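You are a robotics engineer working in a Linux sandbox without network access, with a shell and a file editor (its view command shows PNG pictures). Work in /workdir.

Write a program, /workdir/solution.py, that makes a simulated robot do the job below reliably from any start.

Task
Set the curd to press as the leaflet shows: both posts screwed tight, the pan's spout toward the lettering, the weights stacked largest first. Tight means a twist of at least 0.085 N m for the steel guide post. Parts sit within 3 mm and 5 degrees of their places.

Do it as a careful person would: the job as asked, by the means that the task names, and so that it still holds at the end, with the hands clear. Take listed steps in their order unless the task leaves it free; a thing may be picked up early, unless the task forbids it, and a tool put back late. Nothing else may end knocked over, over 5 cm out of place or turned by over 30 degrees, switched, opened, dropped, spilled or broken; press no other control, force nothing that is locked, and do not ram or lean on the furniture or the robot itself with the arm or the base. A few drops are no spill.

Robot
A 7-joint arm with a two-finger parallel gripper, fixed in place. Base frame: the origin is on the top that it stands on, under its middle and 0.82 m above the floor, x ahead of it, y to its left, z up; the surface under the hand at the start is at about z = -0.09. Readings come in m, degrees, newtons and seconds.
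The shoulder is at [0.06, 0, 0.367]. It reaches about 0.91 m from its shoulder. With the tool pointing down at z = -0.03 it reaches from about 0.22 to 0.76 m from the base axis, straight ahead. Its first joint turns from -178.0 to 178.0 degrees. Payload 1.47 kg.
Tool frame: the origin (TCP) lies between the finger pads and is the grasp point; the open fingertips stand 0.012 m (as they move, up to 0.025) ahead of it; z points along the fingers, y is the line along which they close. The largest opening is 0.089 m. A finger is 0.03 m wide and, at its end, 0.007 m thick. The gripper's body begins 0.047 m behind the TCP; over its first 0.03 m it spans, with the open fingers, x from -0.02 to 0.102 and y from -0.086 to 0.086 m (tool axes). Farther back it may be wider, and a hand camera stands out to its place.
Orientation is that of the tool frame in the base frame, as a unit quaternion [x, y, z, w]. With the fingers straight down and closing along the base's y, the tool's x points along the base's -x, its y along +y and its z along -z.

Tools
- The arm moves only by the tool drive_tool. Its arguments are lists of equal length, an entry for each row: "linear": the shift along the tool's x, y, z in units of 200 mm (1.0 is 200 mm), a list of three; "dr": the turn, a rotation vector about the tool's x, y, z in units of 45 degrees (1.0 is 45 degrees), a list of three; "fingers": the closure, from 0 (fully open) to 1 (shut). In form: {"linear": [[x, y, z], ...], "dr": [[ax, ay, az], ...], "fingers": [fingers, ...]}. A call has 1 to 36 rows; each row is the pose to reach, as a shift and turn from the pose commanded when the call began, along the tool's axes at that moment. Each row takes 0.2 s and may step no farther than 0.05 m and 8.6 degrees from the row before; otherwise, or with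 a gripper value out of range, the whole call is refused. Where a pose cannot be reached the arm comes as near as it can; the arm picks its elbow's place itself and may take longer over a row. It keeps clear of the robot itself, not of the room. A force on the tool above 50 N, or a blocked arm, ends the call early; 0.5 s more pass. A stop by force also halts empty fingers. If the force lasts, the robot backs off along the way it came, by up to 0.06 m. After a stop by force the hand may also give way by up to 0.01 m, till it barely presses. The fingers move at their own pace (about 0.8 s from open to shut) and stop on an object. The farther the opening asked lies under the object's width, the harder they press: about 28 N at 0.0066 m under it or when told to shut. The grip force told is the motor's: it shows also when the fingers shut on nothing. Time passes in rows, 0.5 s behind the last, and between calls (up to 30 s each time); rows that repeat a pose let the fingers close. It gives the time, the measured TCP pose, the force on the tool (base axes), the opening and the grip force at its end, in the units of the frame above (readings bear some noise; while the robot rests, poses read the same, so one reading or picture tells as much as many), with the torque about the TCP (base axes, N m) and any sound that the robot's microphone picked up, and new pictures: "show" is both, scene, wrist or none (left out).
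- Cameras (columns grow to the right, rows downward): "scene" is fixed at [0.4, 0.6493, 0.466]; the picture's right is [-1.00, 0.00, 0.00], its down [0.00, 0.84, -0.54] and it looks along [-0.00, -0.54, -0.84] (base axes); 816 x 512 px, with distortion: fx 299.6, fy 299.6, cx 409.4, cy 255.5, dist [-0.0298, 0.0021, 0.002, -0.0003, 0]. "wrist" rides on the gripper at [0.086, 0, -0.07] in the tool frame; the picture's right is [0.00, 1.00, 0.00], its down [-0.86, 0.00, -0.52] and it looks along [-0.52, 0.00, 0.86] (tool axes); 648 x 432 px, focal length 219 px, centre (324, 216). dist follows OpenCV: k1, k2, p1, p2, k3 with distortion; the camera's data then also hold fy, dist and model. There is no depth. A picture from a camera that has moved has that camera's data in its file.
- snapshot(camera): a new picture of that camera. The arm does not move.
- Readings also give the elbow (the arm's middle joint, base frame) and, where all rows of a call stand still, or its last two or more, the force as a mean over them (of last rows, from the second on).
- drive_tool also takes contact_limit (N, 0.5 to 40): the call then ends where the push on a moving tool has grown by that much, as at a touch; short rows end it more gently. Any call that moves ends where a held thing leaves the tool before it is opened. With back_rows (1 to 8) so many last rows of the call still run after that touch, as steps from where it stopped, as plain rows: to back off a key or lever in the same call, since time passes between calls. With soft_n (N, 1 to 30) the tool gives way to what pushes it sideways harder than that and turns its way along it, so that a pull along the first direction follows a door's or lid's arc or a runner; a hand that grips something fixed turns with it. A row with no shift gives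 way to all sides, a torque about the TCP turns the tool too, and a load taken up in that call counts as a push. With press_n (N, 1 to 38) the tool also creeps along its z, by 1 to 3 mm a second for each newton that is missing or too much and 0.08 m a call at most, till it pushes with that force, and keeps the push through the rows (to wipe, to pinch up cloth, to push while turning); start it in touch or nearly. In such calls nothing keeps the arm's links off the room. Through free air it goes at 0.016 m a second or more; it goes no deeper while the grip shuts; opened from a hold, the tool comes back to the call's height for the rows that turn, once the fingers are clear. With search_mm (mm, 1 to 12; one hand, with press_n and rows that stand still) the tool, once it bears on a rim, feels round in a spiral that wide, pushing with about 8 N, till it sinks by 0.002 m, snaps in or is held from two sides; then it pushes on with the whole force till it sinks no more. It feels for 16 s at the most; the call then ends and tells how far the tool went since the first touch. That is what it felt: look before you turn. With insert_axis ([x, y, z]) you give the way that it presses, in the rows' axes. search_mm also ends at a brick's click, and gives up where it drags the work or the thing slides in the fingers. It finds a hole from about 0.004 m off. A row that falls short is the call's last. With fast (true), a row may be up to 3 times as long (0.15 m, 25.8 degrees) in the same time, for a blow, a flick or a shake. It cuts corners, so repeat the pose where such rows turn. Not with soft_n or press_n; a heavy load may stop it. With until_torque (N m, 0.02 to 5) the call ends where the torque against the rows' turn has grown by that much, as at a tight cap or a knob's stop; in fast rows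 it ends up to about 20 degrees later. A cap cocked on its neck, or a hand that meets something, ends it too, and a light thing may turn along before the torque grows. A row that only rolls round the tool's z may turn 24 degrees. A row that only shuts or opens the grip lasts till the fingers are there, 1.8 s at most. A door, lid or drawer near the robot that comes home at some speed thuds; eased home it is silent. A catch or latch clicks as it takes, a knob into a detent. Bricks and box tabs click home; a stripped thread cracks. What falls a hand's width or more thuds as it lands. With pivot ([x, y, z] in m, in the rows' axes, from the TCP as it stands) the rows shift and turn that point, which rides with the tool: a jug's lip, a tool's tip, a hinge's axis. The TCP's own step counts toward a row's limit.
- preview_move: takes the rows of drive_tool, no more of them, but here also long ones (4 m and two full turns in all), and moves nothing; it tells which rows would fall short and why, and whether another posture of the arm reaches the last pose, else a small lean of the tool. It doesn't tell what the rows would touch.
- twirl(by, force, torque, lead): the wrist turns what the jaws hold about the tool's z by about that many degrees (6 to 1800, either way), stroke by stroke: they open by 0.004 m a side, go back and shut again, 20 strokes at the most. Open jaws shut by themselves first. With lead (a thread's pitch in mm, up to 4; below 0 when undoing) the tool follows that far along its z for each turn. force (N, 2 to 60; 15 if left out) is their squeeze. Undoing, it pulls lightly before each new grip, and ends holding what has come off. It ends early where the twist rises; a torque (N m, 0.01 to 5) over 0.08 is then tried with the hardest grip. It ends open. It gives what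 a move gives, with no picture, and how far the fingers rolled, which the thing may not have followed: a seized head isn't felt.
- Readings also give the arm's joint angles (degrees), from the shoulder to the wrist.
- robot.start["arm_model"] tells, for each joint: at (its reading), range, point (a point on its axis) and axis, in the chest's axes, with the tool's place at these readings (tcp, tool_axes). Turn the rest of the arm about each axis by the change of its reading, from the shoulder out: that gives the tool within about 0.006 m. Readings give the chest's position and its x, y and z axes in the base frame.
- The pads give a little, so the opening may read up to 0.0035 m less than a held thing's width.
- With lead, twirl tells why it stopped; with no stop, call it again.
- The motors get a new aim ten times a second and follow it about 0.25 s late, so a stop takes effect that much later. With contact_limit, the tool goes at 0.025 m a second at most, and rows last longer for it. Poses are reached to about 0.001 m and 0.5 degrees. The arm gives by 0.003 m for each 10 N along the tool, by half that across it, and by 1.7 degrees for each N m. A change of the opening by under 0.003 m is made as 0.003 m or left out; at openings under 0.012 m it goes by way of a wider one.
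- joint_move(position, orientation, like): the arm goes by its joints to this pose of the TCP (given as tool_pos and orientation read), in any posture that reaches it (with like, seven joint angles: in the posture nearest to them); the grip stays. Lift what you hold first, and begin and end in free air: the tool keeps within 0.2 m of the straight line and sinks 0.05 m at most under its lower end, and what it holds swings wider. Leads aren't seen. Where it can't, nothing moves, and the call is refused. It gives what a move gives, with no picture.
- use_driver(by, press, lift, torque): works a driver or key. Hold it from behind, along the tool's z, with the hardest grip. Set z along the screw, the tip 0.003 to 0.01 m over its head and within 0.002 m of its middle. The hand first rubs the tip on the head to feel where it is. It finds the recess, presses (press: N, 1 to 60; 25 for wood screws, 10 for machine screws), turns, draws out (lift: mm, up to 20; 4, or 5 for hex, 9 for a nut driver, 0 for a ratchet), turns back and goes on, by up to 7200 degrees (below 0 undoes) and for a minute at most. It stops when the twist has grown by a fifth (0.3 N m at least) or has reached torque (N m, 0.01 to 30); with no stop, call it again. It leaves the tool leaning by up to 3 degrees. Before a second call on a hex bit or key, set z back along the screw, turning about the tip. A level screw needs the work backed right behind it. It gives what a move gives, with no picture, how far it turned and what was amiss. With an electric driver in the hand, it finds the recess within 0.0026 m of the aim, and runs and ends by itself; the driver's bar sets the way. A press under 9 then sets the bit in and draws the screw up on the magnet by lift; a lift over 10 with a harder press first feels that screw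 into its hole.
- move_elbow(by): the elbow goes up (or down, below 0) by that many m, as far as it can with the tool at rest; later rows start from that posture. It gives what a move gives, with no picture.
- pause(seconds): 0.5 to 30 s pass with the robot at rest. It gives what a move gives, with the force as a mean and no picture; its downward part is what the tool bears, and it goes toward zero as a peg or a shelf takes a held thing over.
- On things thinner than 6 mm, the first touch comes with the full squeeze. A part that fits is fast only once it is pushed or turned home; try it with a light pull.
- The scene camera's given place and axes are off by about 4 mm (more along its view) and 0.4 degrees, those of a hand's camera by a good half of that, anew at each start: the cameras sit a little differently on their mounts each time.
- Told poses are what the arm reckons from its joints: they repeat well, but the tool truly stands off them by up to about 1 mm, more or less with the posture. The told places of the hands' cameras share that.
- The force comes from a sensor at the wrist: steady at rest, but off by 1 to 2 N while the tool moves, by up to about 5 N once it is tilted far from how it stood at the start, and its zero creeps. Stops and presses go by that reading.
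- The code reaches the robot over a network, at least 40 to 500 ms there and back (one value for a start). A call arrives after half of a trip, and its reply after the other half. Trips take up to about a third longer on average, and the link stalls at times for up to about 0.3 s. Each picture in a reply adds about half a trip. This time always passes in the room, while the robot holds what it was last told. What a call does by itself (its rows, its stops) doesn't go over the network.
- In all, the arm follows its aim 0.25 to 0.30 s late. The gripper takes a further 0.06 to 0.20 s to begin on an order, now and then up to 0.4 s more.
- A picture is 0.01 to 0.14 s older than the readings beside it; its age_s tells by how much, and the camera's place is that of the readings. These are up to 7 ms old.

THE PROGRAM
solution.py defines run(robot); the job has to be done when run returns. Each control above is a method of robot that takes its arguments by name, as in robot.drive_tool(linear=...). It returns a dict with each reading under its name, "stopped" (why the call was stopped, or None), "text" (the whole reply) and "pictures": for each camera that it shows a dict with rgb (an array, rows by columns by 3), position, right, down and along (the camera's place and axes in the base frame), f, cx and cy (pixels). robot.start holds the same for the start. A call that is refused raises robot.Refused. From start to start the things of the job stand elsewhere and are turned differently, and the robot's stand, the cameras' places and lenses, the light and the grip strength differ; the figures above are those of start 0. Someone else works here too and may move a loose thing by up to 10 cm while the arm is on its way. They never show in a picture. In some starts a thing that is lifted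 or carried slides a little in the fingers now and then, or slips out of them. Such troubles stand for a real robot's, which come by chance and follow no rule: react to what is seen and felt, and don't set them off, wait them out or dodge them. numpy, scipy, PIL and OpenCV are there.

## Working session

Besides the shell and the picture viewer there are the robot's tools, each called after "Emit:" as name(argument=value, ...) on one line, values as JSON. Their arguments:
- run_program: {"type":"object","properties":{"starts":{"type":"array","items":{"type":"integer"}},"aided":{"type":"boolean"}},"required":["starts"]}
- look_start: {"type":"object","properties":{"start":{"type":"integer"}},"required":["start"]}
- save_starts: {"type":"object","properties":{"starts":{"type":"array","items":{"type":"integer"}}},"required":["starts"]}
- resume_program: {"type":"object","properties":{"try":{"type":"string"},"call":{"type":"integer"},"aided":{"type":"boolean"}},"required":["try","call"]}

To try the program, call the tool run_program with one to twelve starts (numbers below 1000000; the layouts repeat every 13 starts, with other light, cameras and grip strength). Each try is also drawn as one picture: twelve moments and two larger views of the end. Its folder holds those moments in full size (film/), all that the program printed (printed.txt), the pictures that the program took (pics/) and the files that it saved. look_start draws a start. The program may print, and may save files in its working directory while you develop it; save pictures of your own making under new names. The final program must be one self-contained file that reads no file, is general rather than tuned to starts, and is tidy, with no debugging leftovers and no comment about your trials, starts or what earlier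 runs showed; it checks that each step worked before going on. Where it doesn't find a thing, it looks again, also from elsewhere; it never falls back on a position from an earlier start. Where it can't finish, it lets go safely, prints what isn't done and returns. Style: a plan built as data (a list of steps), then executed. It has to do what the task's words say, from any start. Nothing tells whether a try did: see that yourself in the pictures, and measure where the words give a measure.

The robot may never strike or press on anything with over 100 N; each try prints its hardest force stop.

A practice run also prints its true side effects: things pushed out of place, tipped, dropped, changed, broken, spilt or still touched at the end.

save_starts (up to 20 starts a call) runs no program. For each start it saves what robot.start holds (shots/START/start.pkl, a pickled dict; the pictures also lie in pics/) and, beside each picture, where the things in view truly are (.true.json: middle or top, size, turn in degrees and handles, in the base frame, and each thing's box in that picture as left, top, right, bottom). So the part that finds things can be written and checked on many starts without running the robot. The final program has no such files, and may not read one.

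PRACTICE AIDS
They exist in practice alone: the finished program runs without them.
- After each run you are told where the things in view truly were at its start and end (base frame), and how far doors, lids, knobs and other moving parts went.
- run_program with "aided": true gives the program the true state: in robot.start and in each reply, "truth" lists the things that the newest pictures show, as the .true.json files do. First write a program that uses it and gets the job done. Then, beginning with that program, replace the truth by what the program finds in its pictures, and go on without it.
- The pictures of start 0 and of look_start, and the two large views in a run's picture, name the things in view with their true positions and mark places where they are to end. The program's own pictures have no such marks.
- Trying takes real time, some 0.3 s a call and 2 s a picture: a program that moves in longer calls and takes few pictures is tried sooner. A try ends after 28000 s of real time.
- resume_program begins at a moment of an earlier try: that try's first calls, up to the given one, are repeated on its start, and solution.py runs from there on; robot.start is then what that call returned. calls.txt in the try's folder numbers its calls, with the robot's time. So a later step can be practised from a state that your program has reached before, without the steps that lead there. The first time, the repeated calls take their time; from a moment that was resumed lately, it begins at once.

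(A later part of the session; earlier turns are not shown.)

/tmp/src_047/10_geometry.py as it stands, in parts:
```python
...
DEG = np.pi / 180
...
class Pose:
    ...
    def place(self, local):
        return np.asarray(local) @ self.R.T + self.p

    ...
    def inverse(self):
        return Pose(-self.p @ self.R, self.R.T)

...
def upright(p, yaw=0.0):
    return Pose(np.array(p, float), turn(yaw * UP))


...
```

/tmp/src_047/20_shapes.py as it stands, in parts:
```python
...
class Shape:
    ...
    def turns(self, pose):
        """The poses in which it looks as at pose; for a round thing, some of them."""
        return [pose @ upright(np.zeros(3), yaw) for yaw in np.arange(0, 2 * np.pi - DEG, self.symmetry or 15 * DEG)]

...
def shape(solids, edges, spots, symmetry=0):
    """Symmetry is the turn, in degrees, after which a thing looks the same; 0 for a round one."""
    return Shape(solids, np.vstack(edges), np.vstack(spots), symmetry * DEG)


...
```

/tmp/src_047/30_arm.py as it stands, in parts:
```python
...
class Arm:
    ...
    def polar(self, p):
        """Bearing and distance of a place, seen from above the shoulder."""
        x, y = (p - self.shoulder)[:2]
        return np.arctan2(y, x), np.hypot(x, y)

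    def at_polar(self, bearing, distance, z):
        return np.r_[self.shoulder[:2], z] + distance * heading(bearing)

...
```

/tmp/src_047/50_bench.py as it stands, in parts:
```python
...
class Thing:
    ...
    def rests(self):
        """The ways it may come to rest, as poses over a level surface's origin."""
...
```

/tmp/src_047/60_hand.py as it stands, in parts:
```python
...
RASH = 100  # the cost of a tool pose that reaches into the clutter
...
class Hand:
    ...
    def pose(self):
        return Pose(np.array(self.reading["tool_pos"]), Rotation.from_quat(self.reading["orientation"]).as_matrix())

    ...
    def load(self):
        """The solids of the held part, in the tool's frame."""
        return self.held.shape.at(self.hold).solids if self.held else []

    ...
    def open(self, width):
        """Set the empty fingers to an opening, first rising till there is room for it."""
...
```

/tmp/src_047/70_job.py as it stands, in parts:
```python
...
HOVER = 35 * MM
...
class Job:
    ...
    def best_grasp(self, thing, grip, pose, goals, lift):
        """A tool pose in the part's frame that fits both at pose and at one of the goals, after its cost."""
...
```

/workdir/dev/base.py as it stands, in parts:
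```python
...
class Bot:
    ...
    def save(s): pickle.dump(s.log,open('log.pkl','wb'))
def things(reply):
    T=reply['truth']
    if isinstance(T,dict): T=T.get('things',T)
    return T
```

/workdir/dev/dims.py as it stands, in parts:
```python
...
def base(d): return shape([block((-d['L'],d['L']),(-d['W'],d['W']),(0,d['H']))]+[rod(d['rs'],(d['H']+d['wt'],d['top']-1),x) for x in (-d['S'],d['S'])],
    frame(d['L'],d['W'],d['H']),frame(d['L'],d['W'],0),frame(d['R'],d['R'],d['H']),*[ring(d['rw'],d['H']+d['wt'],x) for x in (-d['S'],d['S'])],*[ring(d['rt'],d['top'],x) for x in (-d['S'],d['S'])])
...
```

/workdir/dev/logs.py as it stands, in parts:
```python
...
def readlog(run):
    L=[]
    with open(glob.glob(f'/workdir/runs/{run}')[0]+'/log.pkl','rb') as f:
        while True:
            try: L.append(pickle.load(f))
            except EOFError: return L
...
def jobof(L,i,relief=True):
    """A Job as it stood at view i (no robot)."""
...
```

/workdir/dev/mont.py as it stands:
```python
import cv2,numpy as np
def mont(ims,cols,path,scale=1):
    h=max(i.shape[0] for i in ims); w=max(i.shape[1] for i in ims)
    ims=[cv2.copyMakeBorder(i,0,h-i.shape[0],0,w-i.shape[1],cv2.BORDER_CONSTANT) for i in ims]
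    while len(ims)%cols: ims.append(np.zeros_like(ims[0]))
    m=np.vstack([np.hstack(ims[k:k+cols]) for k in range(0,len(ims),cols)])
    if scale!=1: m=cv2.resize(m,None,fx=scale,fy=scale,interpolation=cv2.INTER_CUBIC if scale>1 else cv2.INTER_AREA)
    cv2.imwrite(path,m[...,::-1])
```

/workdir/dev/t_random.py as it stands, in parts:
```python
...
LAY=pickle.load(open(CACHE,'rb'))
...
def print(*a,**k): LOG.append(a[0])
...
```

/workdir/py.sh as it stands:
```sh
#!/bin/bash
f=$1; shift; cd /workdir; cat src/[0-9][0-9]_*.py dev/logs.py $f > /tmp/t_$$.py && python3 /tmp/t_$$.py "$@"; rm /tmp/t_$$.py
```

View /workdir/runs/047_start208/film.png

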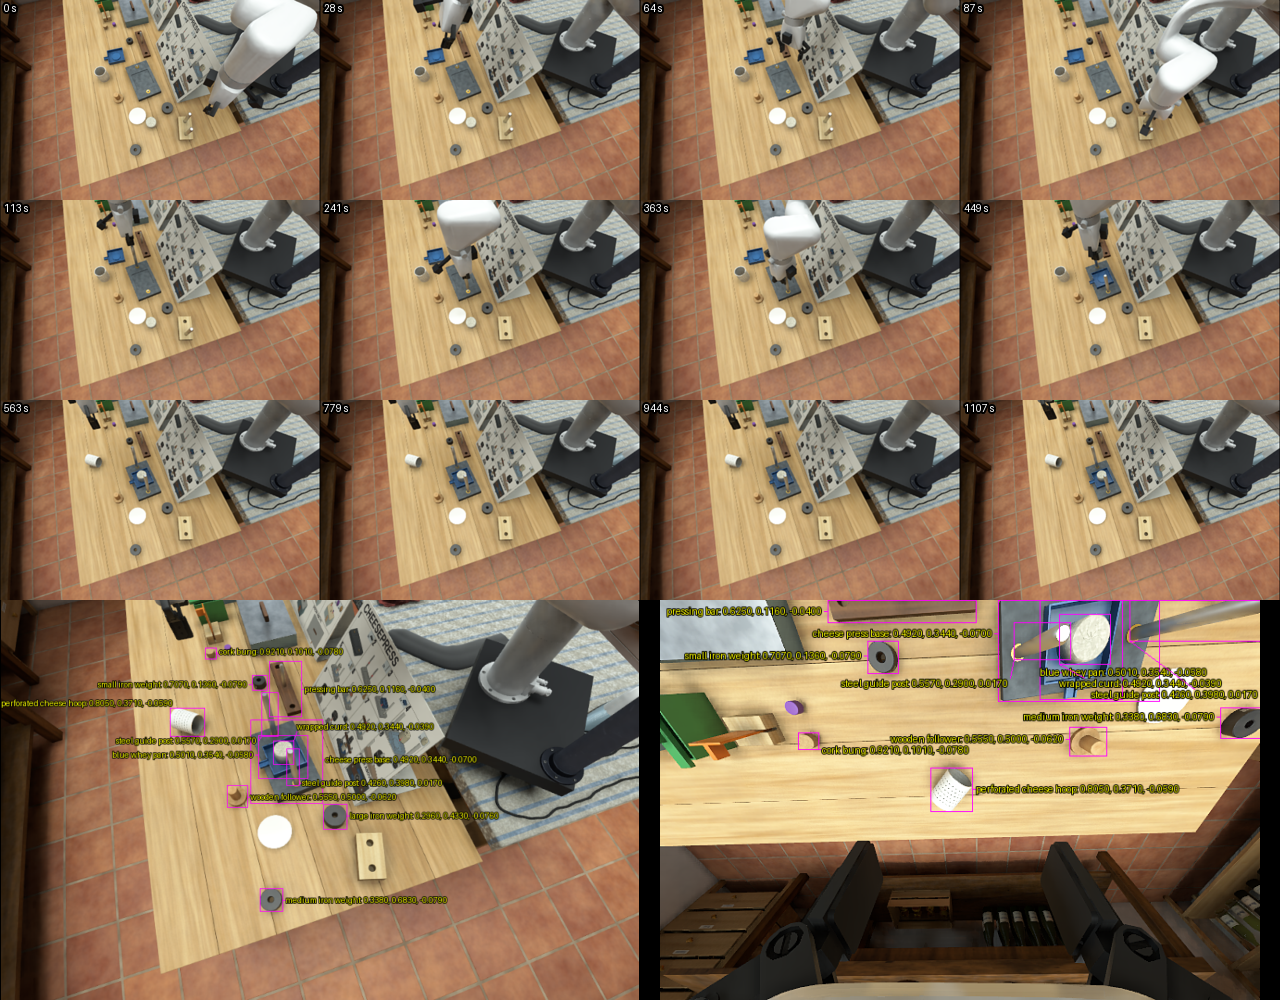

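```bash
cd /workdir; cat src/60_hand.py; ls runs/047_start208; sed -n 150,215p runs/047_start208/calls.txt | cut -c1-170
```

```text
# ---------------------------------------------------------------- moving

RASH = 100  # the cost of a tool pose that reaches into the clutter


def plumb(a, b):
    """Whether one pose lies straight over the other, turned alike."""
    return np.hypot(*(a.p - b.p)[:2]) < 3 * MM and np.linalg.norm(turn_of(a.R.T @ b.R)) < 2 * DEG


class Hand:
    """Moves the tool clear of what the bench is known to hold, and takes pictures."""

    def __init__(self, robot, bench):
        self.robot, self.bench, self.arm = robot, bench, Arm(robot.start)
        self.reading = robot.start
        self.aim = self.pose
        self.asked = OPEN
        self.held, self.hold = None, None
        self.shunned, self.knocks = [], 0

    @property
    def pose(self):
        return Pose(np.array(self.reading["tool_pos"]), Rotation.from_quat(self.reading["orientation"]).as_matrix())

    @property
    def joints(self):
        return np.radians(self.reading["joint angles"])

    @property
    def width(self):
        return self.reading["width"]

    @property
    def stopped(self):
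        return self.reading["stopped"] or ""

    @property
    def load(self):
        """The solids of the held part, in the tool's frame."""
        return self.held.shape.at(self.hold).solids if self.held else []

    def misfit(self, thing):
        """By how many millimetres what the fingers press on is wider than the part; minus infinity for nothing."""
        empty = self.width < 1 * MM or self.reading["grasp_force"] < 0.6
        return -np.inf if empty else self.width / MM - thing.grip.shut

    def call(self, control, aim=None, **arguments):
        """Run a control of the robot. Tells whether the tool stands at aim afterwards."""
        try:
            self.reading = getattr(self.robot, control)(**arguments)
            if "left the tool" in self.stopped:
                self.reading = self.robot.pause(seconds=1)
        except self.robot.Refused as refusal:
            raise Refusal(f"{control} was refused: {refusal}") from None
        arrived = bool(aim) and not self.stopped and close(aim, self.pose, 4, 2)
        self.aim = aim if arrived else self.pose
        if self.held and self.misfit(self.held) < -7:
            self.held.lost = (self.pose @ self.hold).p
            self.release()
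            raise Trouble("it slipped out of the fingers")
        if re.search("passed its limit|blocked", self.stopped):
            self.knocks += 1
            self.shunned += [aim or self.pose] * 2
            raise Knock("the hand ran into something")
        return arrived

    def rows(self, poses, **options):
        steps = [self.aim.inverse() @ pose for pose in poses]
        return self.call("drive_tool", poses[-1], linear=[(s.p / 0.2).tolist() for s in steps],
                         dr=[(turn_of(s.R) / (45 * DEG)).tolist() for s in steps],
                         fingers=[float(np.clip(1 - self.asked / OPEN, 0, 1))] * len(steps), show="none", **options)

    def slide(self, goal, step=15 * MM, **options):
        """A straight move. Tells whether it got there."""
        shift, twist = goal.p - self.aim.p, turn_of(goal.R @ self.aim.R.T)
        count = int(min(35, max(np.linalg.norm(shift) / step, np.linalg.norm(twist) / (4 * DEG))) + 1)
        shares = (np.arange(count) + 1) / count
        return self.rows([Pose(self.aim.p + k * shift, turn(k * twist) @ self.aim.R) for k in shares], **options)

    def rise(self, by, **options):
        return self.slide(self.aim.shifted(by * UP), **options)

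    def jaws(self, width):
        self.asked = float(np.clip(width, 0, OPEN))
        self.rows([self.aim] * 3)

    def open(self, width):
        """Set the empty fingers to an opening, first rising till there is room for it."""
        points, solids = self.pose.place(self.skin(width)), self.bench.solids()
        cramped = (any(s.distance(points + by * UP).min() < 4 * MM for s in solids) for by in np.arange(12) * 0.02)
        by = 0.02 * sum(takewhile(bool, cramped))
        if by and width > self.width:
            self.rise(by)
        self.jaws(width)

    def release(self):
        thing, self.held = self.held, None
        self.jaws(thing.grip.parting)

    def look(self):
        """Take a picture, and note the loose parts that it shows to have been moved."""
        view = View(self.robot.snapshot(camera="wrist")["pictures"]["wrist"], self.pose, self.width, self.bench.mount)
        self.bench.follow_parts(view.without(solid.at(self.pose) for solid in self.load), self.held)
        return view

    def skin(self, width, load=()):
        """Points over the hand and its load, in the tool's frame."""
        return np.vstack([s.skin(8 * MM) for s in finger_solids(width) + HAND_BODY + list(load)])

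    def gaps(self, q, skin, obstacles):
        """The distance of hand and arm from each obstacle, and from the robot's stand."""
        points = self.arm.forward(q)[0].place(skin)
        balls, radii = self.arm.links(q)
        middle = (points.min(0) + points.max(0)) / 2
        extent = np.linalg.norm(points - middle, axis=1).max()
        gaps = []
        for solid, first in [(s, 0) for s in obstacles] + [(s, -12) for s in STAND]:
            gap = (solid.distance(balls[first:]) - radii[first:]).min()
            near = solid.distance(middle) < extent + 0.03
            gaps.append(min(gap, solid.distance(points).min()) if near else gap)
        return np.array(gaps)

    def cost(self, pose, skin, obstacles, least):
        """How cramped a tool pose is; infinite if it is out of reach, too near a known thing or has failed twice."""
        q = self.arm.posture(pose)
        failures = sum(close(pose, Pose(np.r_[bad.p[:2], pose.p[2]], bad.R), 30, 25) for bad in self.shunned)
        if q is None or failures > 1:
            return np.inf
        gaps = self.gaps(q, skin, obstacles)
        if gaps[1:].min() < least:
            return np.inf
        crowding = np.clip(1 - gaps / 0.025, 0, 2) ** 2
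        strain = q ** 2 @ (0, 0, 3, 0, 1, 0, 0.1) + max(q[3] / DEG - 166, 0) / 2
        return 4 * crowding[2:].sum() + crowding[0] + RASH * (gaps[0] < -0.012) + strain + 10 * failures

    def shun(self, pose, why):
        """Note that a tool pose gave trouble, so that another is chosen the next time."""
        self.shunned.append(pose)
        return Trouble(why)

    def raised(self, pose, level):
        """A pose within reach over the given one, at this level; the pose itself if there is none."""
        bearing, distance = self.arm.polar(pose.p)
        for out, R in ((distance, pose.R), (np.clip(distance, 0.27, 0.66), pose.R),
                       (np.clip(distance, 0.27, 0.66), pointing_down(pose.yaw))):
            via = Pose(self.arm.at_polar(bearing, out, level), R)
            if level > pose.p[2] + 2 * MM and self.arm.posture(via) is not None:
                return via
        return pose

    def route(self, goal, margin):
        """Poses to pass on the lowest way to goal that keeps the margin, or None."""
        start, end = (self.pose, self.joints), (goal, self.arm.posture(goal))
        if end[1] is None:
            return None
        skin = self.skin(self.width, self.load)
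        obstacles, marks = self.bench.obstacles(self.held), np.array([np.zeros(3), CAMERA])
        ends = [(pose.place(marks), self.gaps(q, skin, obstacles) - 3 * MM) for pose, q in (start, end)]

        def free(q):
            """Right over an end, the hand may come as near to things as it does there."""
            here = self.arm.forward(q)[0].place(marks)
            needed = [gaps + 0.3 * np.hypot(*(here - there).T[:2]).max() for there, gaps in ends]
            return np.all(self.gaps(q, skin, obstacles) > np.minimum(np.minimum(*needed), margin))

        def clear(first, second):
            (a, qa), (b, qb) = first, second
            if plumb(a, b):
                places = np.linspace(a.p, b.p, 2 + int(abs(a.p[2] - b.p[2]) / 0.03))
                way = [self.arm.posture(Pose(p, b.R)) for p in places]
                return all(q is not None and free(q) for q in way[1:])
            way = np.linspace(qa, qb, 2 + int(np.abs((qb - qa) * (1, 1, 1, 1, 0.5, 0.5, 0.4)).max() / (2 * DEG)))
            tcp = np.array([self.arm.forward(q)[0].p for q in way])
            return tcp[:, 2].min() > min(a.p[2], b.p[2]) - 0.04 and all(map(free, way[1:])) \
                and np.linalg.norm(tcp - np.linspace(a.p, b.p, len(tcp)), axis=1).max() < 0.17

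        if clear(start, end):
            return [goal]
        for level in np.arange(min(self.pose.p[2], goal.p[2]) + 0.025, self.bench.level + 0.52, 0.025):
            up, over = [[(top, self.arm.posture(top))] if top is not pose else []
                        for pose in (start[0], goal) for top in [self.raised(pose, level)]]
            halfway = self.raised(self.arm.forward((([start] + up)[-1][1] + (over + [end])[0][1]) / 2)[0], level)
            for between in ([], [(halfway, self.arm.posture(halfway))]):
                stops = [start] + up + between + over + [end]
                if all(q is not None for _, q in stops) and all(map(clear, stops, stops[1:])):
                    return [pose for pose, _ in stops[1:]]
        return None

    def swing(self, goal, q):
        """Go to goal by the joints, in the posture nearest to q, or else half way. Tells whether it got there."""
        half = (self.joints + q) / 2
        for pose, like in ((goal, q), (self.arm.forward(half)[0], half)):
            with suppress(Refusal):
                return self.call("joint_move", pose, position=pose.p.tolist(), like=np.degrees(like).tolist(),
                                 orientation=Rotation.from_matrix(pose.R).as_quat().tolist()) and pose is goal
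        raise self.shun(goal, "the robot finds no way there")

    def unroll(self):
        """Bring an elbow that stands out to the side on top, in short swings about the place of the tool."""
        p, rolled = self.pose.p, self.joints
        on_top = self.arm.posture(Pose(p, pointing_down(self.arm.polar(p)[0])))
        for q in np.linspace(rolled, on_top, 1 + int(abs(rolled[2]) / (25 * DEG)))[1:] if on_top is not None else ():
            self.swing(Pose(p, pointing_down(self.arm.forward(q)[0].yaw)), q)

    def stops(self, goal):
        for margin in (0.035, 0.02, 0.008):
            stops = self.route(goal, margin)
            if stops:
                return stops
        raise self.shun(goal, "there is no clear way")

    def go(self, stop):
        """One leg of a route, resumed if it falls short. Short legs and those straight down stop at a touch."""
        for _ in range(3):
            if plumb(self.aim, stop) and stop.p[2] > self.aim.p[2]:
                arrived = self.slide(stop)
            elif plumb(self.aim, stop) or close(self.aim, stop, 40, 15):
                arrived = self.slide(stop, step=5 * MM, contact_limit=6)
            else:
                arrived = self.swing(stop, self.arm.posture(stop))
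            if arrived:
                return
            if self.stopped or np.linalg.norm(self.reading["force"]) > 6:
                break
        raise self.shun(stop, "a move ended early")

    def travel(self, goal):
        for stop in self.stops(goal):
            self.go(stop)
calls.txt
film
film.png
pics
printed.txt
solution.py
150 460.1 s snapshot
151 461.0 s drive_tool
152 462.2 s drive_tool
153 464.8 s drive_tool
154 466.4 s drive_tool
155 468.0 s drive_tool
156 468.1 s snapshot
157 474.8 s drive_tool
158 477.4 s drive_tool
159 479.0 s joint_move
160 483.4 s drive_tool
161 483.5 s snapshot
162 486.9 s drive_tool
163 487.0 s snapshot
164 489.8 s drive_tool
165 491.4 s drive_tool
166 494.1 s drive_tool
167 494.2 s snapshot
168 498.2 s drive_tool
169 498.3 s snapshot
170 500.0 s joint_move
171 501.6 s pause
172 503.6 s drive_tool
173 506.3 s drive_tool
174 507.9 s drive_tool
175 510.3 s joint_move
176 510.4 s snapshot
177 511.9 s joint_move
178 512.0 s snapshot
179 514.1 s joint_move
180 514.2 s snapshot
181 515.7 s joint_move
182 515.8 s snapshot
183 530.4 s joint_move
184 530.5 s snapshot
185 563.1 s drive_tool
186 564.4 s drive_tool
187 568.6 s joint_move
188 568.7 s snapshot
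189 570.2 s joint_move
190 570.3 s snapshot
191 572.4 s joint_move
192 572.5 s snapshot
193 574.8 s joint_move
194 574.9 s snapshot
195 585.1 s joint_move
196 585.2 s snapshot
197 617.9 s drive_tool
198 619.1 s drive_tool
199 623.2 s joint_move
200 623.3 s snapshot
201 624.8 s joint_move
202 624.9 s snapshot
203 626.9 s joint_move
204 627.0 s snapshot
205 628.7 s joint_move
206 628.8 s snapshot
207 638.5 s joint_move
208 638.5 s snapshot
209 671.2 s drive_tool
210 672.5 s drive_tool
211 676.5 s joint_move
212 676.6 s snapshot
213 678.1 s joint_move
214 678.2 s snapshot
215 680.3 s joint_move
```

```bash
cd /workdir; cat > /tmp/reach.py <<'E'
ARGS=sys.argv[1:]; sys.argv=sys.argv[:1]
exec(open('/workdir/dev/t_random.py').read())
P=builtins.print
def limit(name,ang,roll=0):
    J=jobof([LAY[0][0]],0,relief=False); B=J.bench; A=J.arm; t=J.things[name]
    for x in J.things.values():
        if x is not t and x is not J.base: x.pose=None
    b=A.polar(J.base.pose.p)[0]+0.6; rest=t.rests()[1]
    goals=[upright(A.at_polar(b,0.55,B.level),y*DEG) for y in range(0,360,15)]
    lying=[p for y in range(0,181,15) for p in t.shape.turns(upright(A.at_polar(b,0.55,B.level),b-y*DEG)@rest)]
    def ok(r):
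        t.pose=upright(A.at_polar(b,r,B.level),b+(ang+90)*DEG)@rest@upright(np.zeros(3),roll*DEG)
        ends=t.shape.ends(t.pose) if t.reversible else [t.pose]
        return any(J.best_grasp(t,g,p,G,HOVER)[0]<RASH for G in (goals,lying) for g in t.grips for p in ends)
    lo,hi=0.68,0.92
    for _ in range(6):
        m=(lo+hi)/2
        if ok(m): lo=m
        else: hi=m
    return lo
for name in ARGS:
    P(name,[f'{a}: {limit(name.replace("_"," "),a,4):.3f}' for a in (0,15,30,45,60,75,90)],flush=True)
E
export OMP_NUM_THREADS=1; time ./py.sh /tmp/reach.py hoop small_weight curd
```

```text
hoop ['0: 0.838', '15: 0.838', '30: 0.834', '45: 0.815', '60: 0.815', '75: 0.826', '90: 0.830']
small_weight ['0: 0.830', '15: 0.830', '30: 0.826', '45: 0.811', '60: 0.808', '75: 0.819', '90: 0.823']
curd ['0: 0.826', '15: 0.826', '30: 0.823', '45: 0.808', '60: 0.774', '75: 0.751', '90: 0.736']
real	2m32.364s
user	2m29.492s
sys	0m0.171s
```

```bash
cd /workdir; sed -n 55,135p runs/047_start207/calls.txt | awk '{printf "%s %s %s | ", $1,$2,$4}'; ls runs/047_start207/pics | head -100 | tr '\n' ' '
```

```text
55 110.7 drive_tool | 56 112.6 drive_tool | 57 114.1 drive_tool | 58 115.8 drive_tool | 59 116.0 snapshot | 60 117.5 drive_tool | 61 119.0 drive_tool | 62 122.4 drive_tool | 63 184.3 twirl | 64 219.4 twirl | 65 220.7 drive_tool | 66 222.4 drive_tool | 67 222.6 snapshot | 68 225.0 drive_tool | 69 228.6 joint_move | 70 228.8 snapshot | 71 232.2 drive_tool | 72 232.4 snapshot | 73 235.4 drive_tool | 74 237.1 drive_tool | 75 239.7 drive_tool | 76 239.8 snapshot | 77 241.9 drive_tool | 78 242.1 snapshot | 79 244.5 drive_tool | 80 245.8 drive_tool | 81 246.9 drive_tool | 82 248.3 drive_tool | 83 251.0 drive_tool | 84 253.8 drive_tool | 85 253.9 snapshot | 86 256.6 joint_move | 87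 256.7 snapshot | 88 262.8 drive_tool | 89 262.9 snapshot | 90 263.2 snapshot | 91 265.6 drive_tool | 92 265.8 snapshot | 93 266.8 drive_tool | 94 268.8 drive_tool | 95 271.3 drive_tool | 96 273.0 drive_tool | 97 274.3 drive_tool | 98 274.5 snapshot | 99 276.0 drive_tool | 100 277.6 drive_tool | 101 280.9 drive_tool | 102 341.9 twirl | 103 385.0 twirl | 104 386.3 drive_tool | 105 388.0 drive_tool | 106 388.2 snapshot | 107 392.6 drive_tool | 108 393.7 drive_tool | 109 398.5 joint_move | 110 404.2 drive_tool | 111 404.4 snapshot | 112 408.4 drive_tool | 113 408.6 snapshot | 114 412.0 drive_tool | 115 413.9 drive_tool | 116 416.6 drive_tool | 117 416.8 snapshot | 118 421.4 drive_tool | 119 421.6 snapshot | 120 425.7 joint_move | 121 425.9 snapshot | 122 430.8 drive_tool | 123 430.9 snapshot | 124 433.4 drive_tool | 125 434.3 drive_tool | 126 438.8 drive_tool | 127 440.5 drive_tool | 128 442.0 drive_tool | 129 447.9 drive_tool | 130 450.2 drive_tool | 131 453.5 joint_move | 132 457.0 drive_tool | 133 457.2 snapshot | 134 460.9 drive_tool | 135 461.1 snapshot | 000_scene.json 000_scene.png 000_wrist.json 000_wrist.png 004_wrist.json 004_wrist.png 006_wrist.json 006_wrist.png 008_wrist.json 008_wrist.png 011_wrist.json 011_wrist.png 013_wrist.json 013_wrist.png 015_wrist.json 015_wrist.png 018_wrist.json 018_wrist.png 020_wrist.json 020_wrist.png 023_wrist.json 023_wrist.png 027_wrist.json 027_wrist.png 032_wrist.json 032_wrist.png 035_wrist.json 035_wrist.png 037_wrist.json 037_wrist.png 042_wrist.json 042_wrist.png 048_wrist.json 048_wrist.png 050_wrist.json 050_wrist.png 055_wrist.json 055_wrist.png 058_wrist.json 058_wrist.png 060_wrist.json 060_wrist.png 063_wrist.json 063_wrist.png 064_wrist.json 064_wrist.png 066_wrist.json 066_wrist.png 073_wrist.json 073_wrist.png 084_wrist.json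 084_wrist.png 087_wrist.json 087_wrist.png 090_wrist.json 090_wrist.png 094_wrist.json 094_wrist.png 096_wrist.json 096_wrist.png 104_wrist.json 104_wrist.png 106_wrist.json 106_wrist.png 109_wrist.json 109_wrist.png 110_wrist.json 110_wrist.png 112_wrist.json 112_wrist.png 118_wrist.json 118_wrist.png 129_wrist.json 129_wrist.png 134_wrist.json 134_wrist.png 137_wrist.json 137_wrist.png 141_wrist.json 141_wrist.png 143_wrist.json 143_wrist.png 145_wrist.json 145_wrist.png 148_wrist.json 148_wrist.png 159_wrist.json 159_wrist.png 161_wrist.json 161_wrist.png 165_wrist.json 165_wrist.png 167_wrist.json 167_wrist.png 169_wrist.json 169_wrist.png 172_wrist.json 172_wrist.png 173_wrist.json 173_wrist.png 
```

```bash
cd /workdir; python3 - <<'E'
import json,glob,numpy as np
from PIL import Image, ImageDraw
d='runs/047_start207/pics/'
names=['066','073','084','087','090','094','096','104','106','109','110','112']
ims=[]
for n in names:
    im=Image.open(d+n+'_wrist.png').convert('RGB').resize((400,267)); j=json.load(open(d+n+'_wrist.json'))
    ImageDraw.Draw(im).text((4,4),n+' '+str(np.round(j['position'],3)),fill=(255,0,0)); ims.append(np.array(im))
Image.fromarray(np.vstack([np.hstack(ims[i:i+4]) for i in (0,4,8)])).save('/tmp/a.png')
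E
cat runs/047_start207/printed.txt; cat runs/047_start207/pics/094_wrist.json | head -c 600
```

```text
place second post: it does not come to rest
{"position": [0.761, -0.2268, 0.265], "right": [-0.2597, -0.9657, 0.0011], "down": [-0.8268, 0.2229, 0.5165], "along": [-0.4991, 0.1331, -0.8563], "f": 219.4, "cx": 324.0, "cy": 216.0, "age_s": 0.044}
```

View /tmp/a.png

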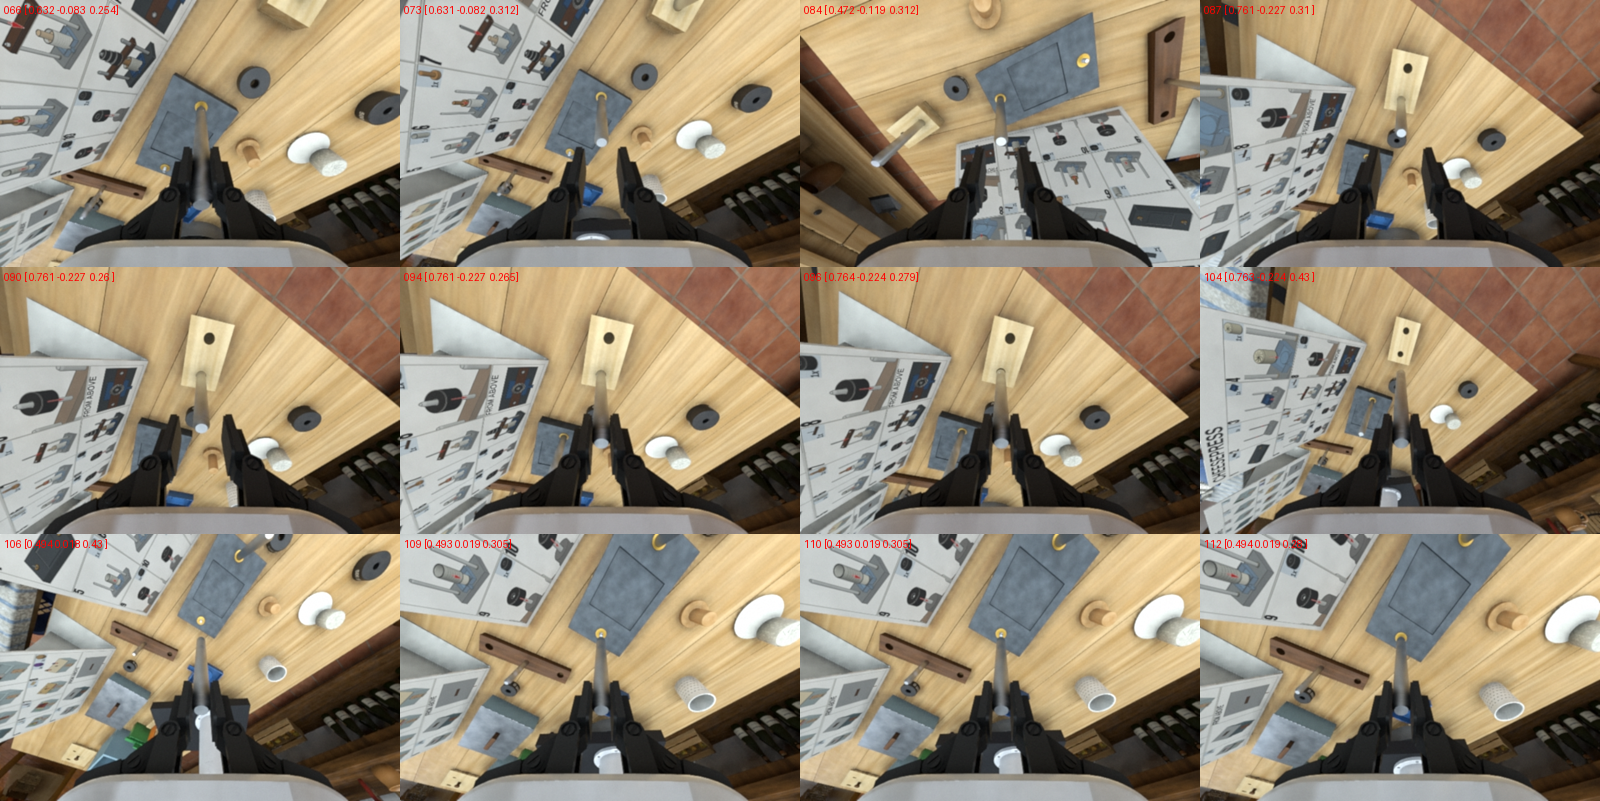

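```bash
cd /workdir; cat dev/sum.sh; cat dev/logs.py | head -60; ls runs | sed 's/_.*//' | uniq -c | tail -12
```

```text
#!/bin/bash
# sum.sh RUNPREFIX : notable events
for d in /workdir/runs/$1*; do echo "== $(basename $d)"; grep -E "SLID|TROUBLE|NOT DONE|NOT SEEN|seek|MISSING|seated: .* False|lower: False|^place|^tighten|NONE|Error|INJECT|[^l].* short $" $d/trace.txt | grep -v "leaflet MISSING" | sed 's/ \[[0-9.]*s\]$//; s/  */ /g' | cut -c1-${2:-150} | uniq | head -${3:-14}; done
import pickle,sys,glob,time
sys.path.insert(0,'/workdir/dev')
from mont import mont
np.set_printoptions(precision=2,suppress=True,linewidth=190)
def readlog(run):
    L=[]
    with open(glob.glob(f'/workdir/runs/{run}')[0]+'/log.pkl','rb') as f:
        while True:
            try: L.append(pickle.load(f))
            except EOFError: return L
def view(l,mount=None): return View(dict(l['pic'],rgb=cv2.imdecode(l['jpg'],1)),Pose(*l['tool']),l['width'],mount or Pose(*l['mount']))
TH=make_things()
NAMES={'base':'cheese press base','pan':'blue whey pan','curd':'wrapped curd','hoop':'perforated cheese hoop','follower':'wooden follower','bar':'pressing bar','large weight':'large iron weight','medium weight':'medium iron weight','small weight':'small iron weight','first post':'steel guide post','second post':'steel guide post'}
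def truepose(l,name,near=None):
    c=[t for t in l['truth'] if t['name']==NAMES[name]]
    if not c: return None
    t=min(c,key=lambda t:np.linalg.norm(np.array(t['centre'])-near)) if near is not None else c[0]
    P=upright(np.array(t['centre'])-TH[name].shape.edges[:,2].max()/2*UP,t['yaw']*DEG)
    return P@Pose(np.array([0,0.013,0])) if name=='pan' else P
def draw(v,forms,centre=None,size=160,out=400,text=''):
    im=v.image
    if centre is None: A=np.array([[1.,0,0],[0,1,0]]); wh=(648,432)
    else: c=v.project(centre); s=out/size; A=np.array([[s,0,out/2-s*c[0]],[0,s,out/2-s*c[1]]]); wh=(out,out)
    im=cv2.warpAffine(im,A,wh,flags=cv2.INTER_CUBIC).clip(0,255).astype(np.uint8)
    for f,col in zip(forms,[(255,0,0),(0,255,0),(0,255,255)]+[(255,0,255)]*30):
        for x in v.project(v.edges_of(f)[:,:3])@A[:,:2].T+A[:,2]: cv2.circle(im,tuple(np.round(x).astype(int)),1,col,-1)
    cv2.putText(im,text,(3,14),0,0.45,(255,255,0)); return im
def benchof(l):
    B=Bench.__new__(Bench); B.mount=Pose(*l['mount']); B.level=l['level']; B.table=l['table']; B.relief=None; B.things=make_things(); B.base=B.things['base']; B.rack=B.things['rack']
    for n,(p,R,s) in l['things'].items(): B.things[n].pose=Pose(p,R); B.things[n].seat=s and Pose(*s)
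    return B
class _Robot:
    start=pickle.load(open('/workdir/shots/0/start.pkl','rb'))
def jobof(L,i,relief=True):
    """A Job as it stood at view i (no robot)."""
    l=L[i]; J=Job(_Robot); B=benchof(l); J.bench=J.hand.bench=B; J.things=B.things; J.base=B.base; H=J.hand
    P=Pose(*l['tool']); q=J.arm.posture(P)
    H.reading=dict(tool_pos=P.p,orientation=Rotation.from_matrix(P.R).as_quat(),width=l['width'],stopped=None,grasp_force=20,**{'joint angles':np.degrees(q) if q is not None else None}); H.aim=P
    if l['held']: H.held=B.things[l['held']]; H.hold=Pose(*l['hold'])
    for n,p in l.get('lost',{}).items(): B.things[n].lost=p
    if relief:
        k=[j for j,m in enumerate(L) if 'reach_for' in m['where']][0]; B0=benchof(L[k])
        V=[view(m,B.mount) for m in L[:k] if 'study' not in m['where'] and 'close' not in m['where'] and 'find_base' not in m['where']]
        B.relief=Relief(V,Grid(B0.base.pose.p,0.7,6*MM),B.level,B.table,B0.solids(*B0.all_of(LEAFLET)))
        B.first_views=[v.without(s for t in B0.things.values() if t.grip for s in t.form.solids) for v in V]
    return J
     12 028
      2 029
      6 030
      1 031
     12 032
      1 034
      1 035
     12 043
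      6 044
     12 045
     12 046
     12 047
```

```bash
cd /workdir; cat > /tmp/acc.py <<'E'
rows={}
for d in sorted(glob.glob('/workdir/runs/04[3-6]_*')+glob.glob('/workdir/runs/03[2]_*')):
    try: L=readlog(d.split('/')[-1])
    except Exception as e: continue
    last={}
    for l in L[-3:]:
        for t in l.get('truth') or []: last.setdefault(t['name'],[]).append(t)
    if 'small iron weight' not in last or 'cheese press base' not in last: continue
    b=last['cheese press base'][-1]; c=np.array(b['centre']); 
    if np.hypot(*(np.array(last['small iron weight'][-1]['centre'])-c)[:2])>0.01: continue
    B=upright(c,b['yaw']*DEG)
    for n in ['blue whey pan','wrapped curd','perforated cheese hoop','wooden follower','pressing bar','large iron weight','medium iron weight','small iron weight']:
        if n in last:
            p=B.inverse().place(np.array(last[n][-1]['centre']))*1000
            if n=='blue whey pan': p[1]+=13
            rows.setdefault(n,[]).append(p)
print(L[-1]['truth'][0])
for n,r in rows.items():
    r=np.array(r); d=np.hypot(r[:,0],r[:,1]); print(n,len(r),'mean',r.mean(0),'dist pct',np.percentile(d,[50,90,100]))
E
./py.sh /tmp/acc.py
```

```text
{'name': 'cheese press base', 'centre': [0.524, 0.174, -0.07], 'size': [0.22, 0.13, 0.039], 'yaw': 136.0, 'tilt': 0, 'foot_top_z': [-0.09, -0.051]}
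blue whey pan 49 mean [-0.35 -0.   12.  ] dist pct [0.59 1.03 1.38]
wrapped curd 49 mean [-0.38  0.09 30.  ] dist pct [1.   1.41 1.41]
perforated cheese hoop 49 mean [-0.07  0.04 40.  ] dist pct [0.   1.   1.41]
wooden follower 49 mean [-0.22 -0.21 78.  ] dist pct [1.   1.41 2.  ]
pressing bar 49 mean [ -0.2   -0.22 156.  ] dist pct [1.   1.41 1.41]
large iron weight 49 mean [ -0.41  -0.1  136.  ] dist pct [1.   1.41 2.24]
medium iron weight 49 mean [ -0.2    0.01 161.  ] dist pct [1.   1.41 2.24]
small iron weight 49 mean [ -0.3    0.04 184.  ] dist pct [1.   1.41 2.24]
```

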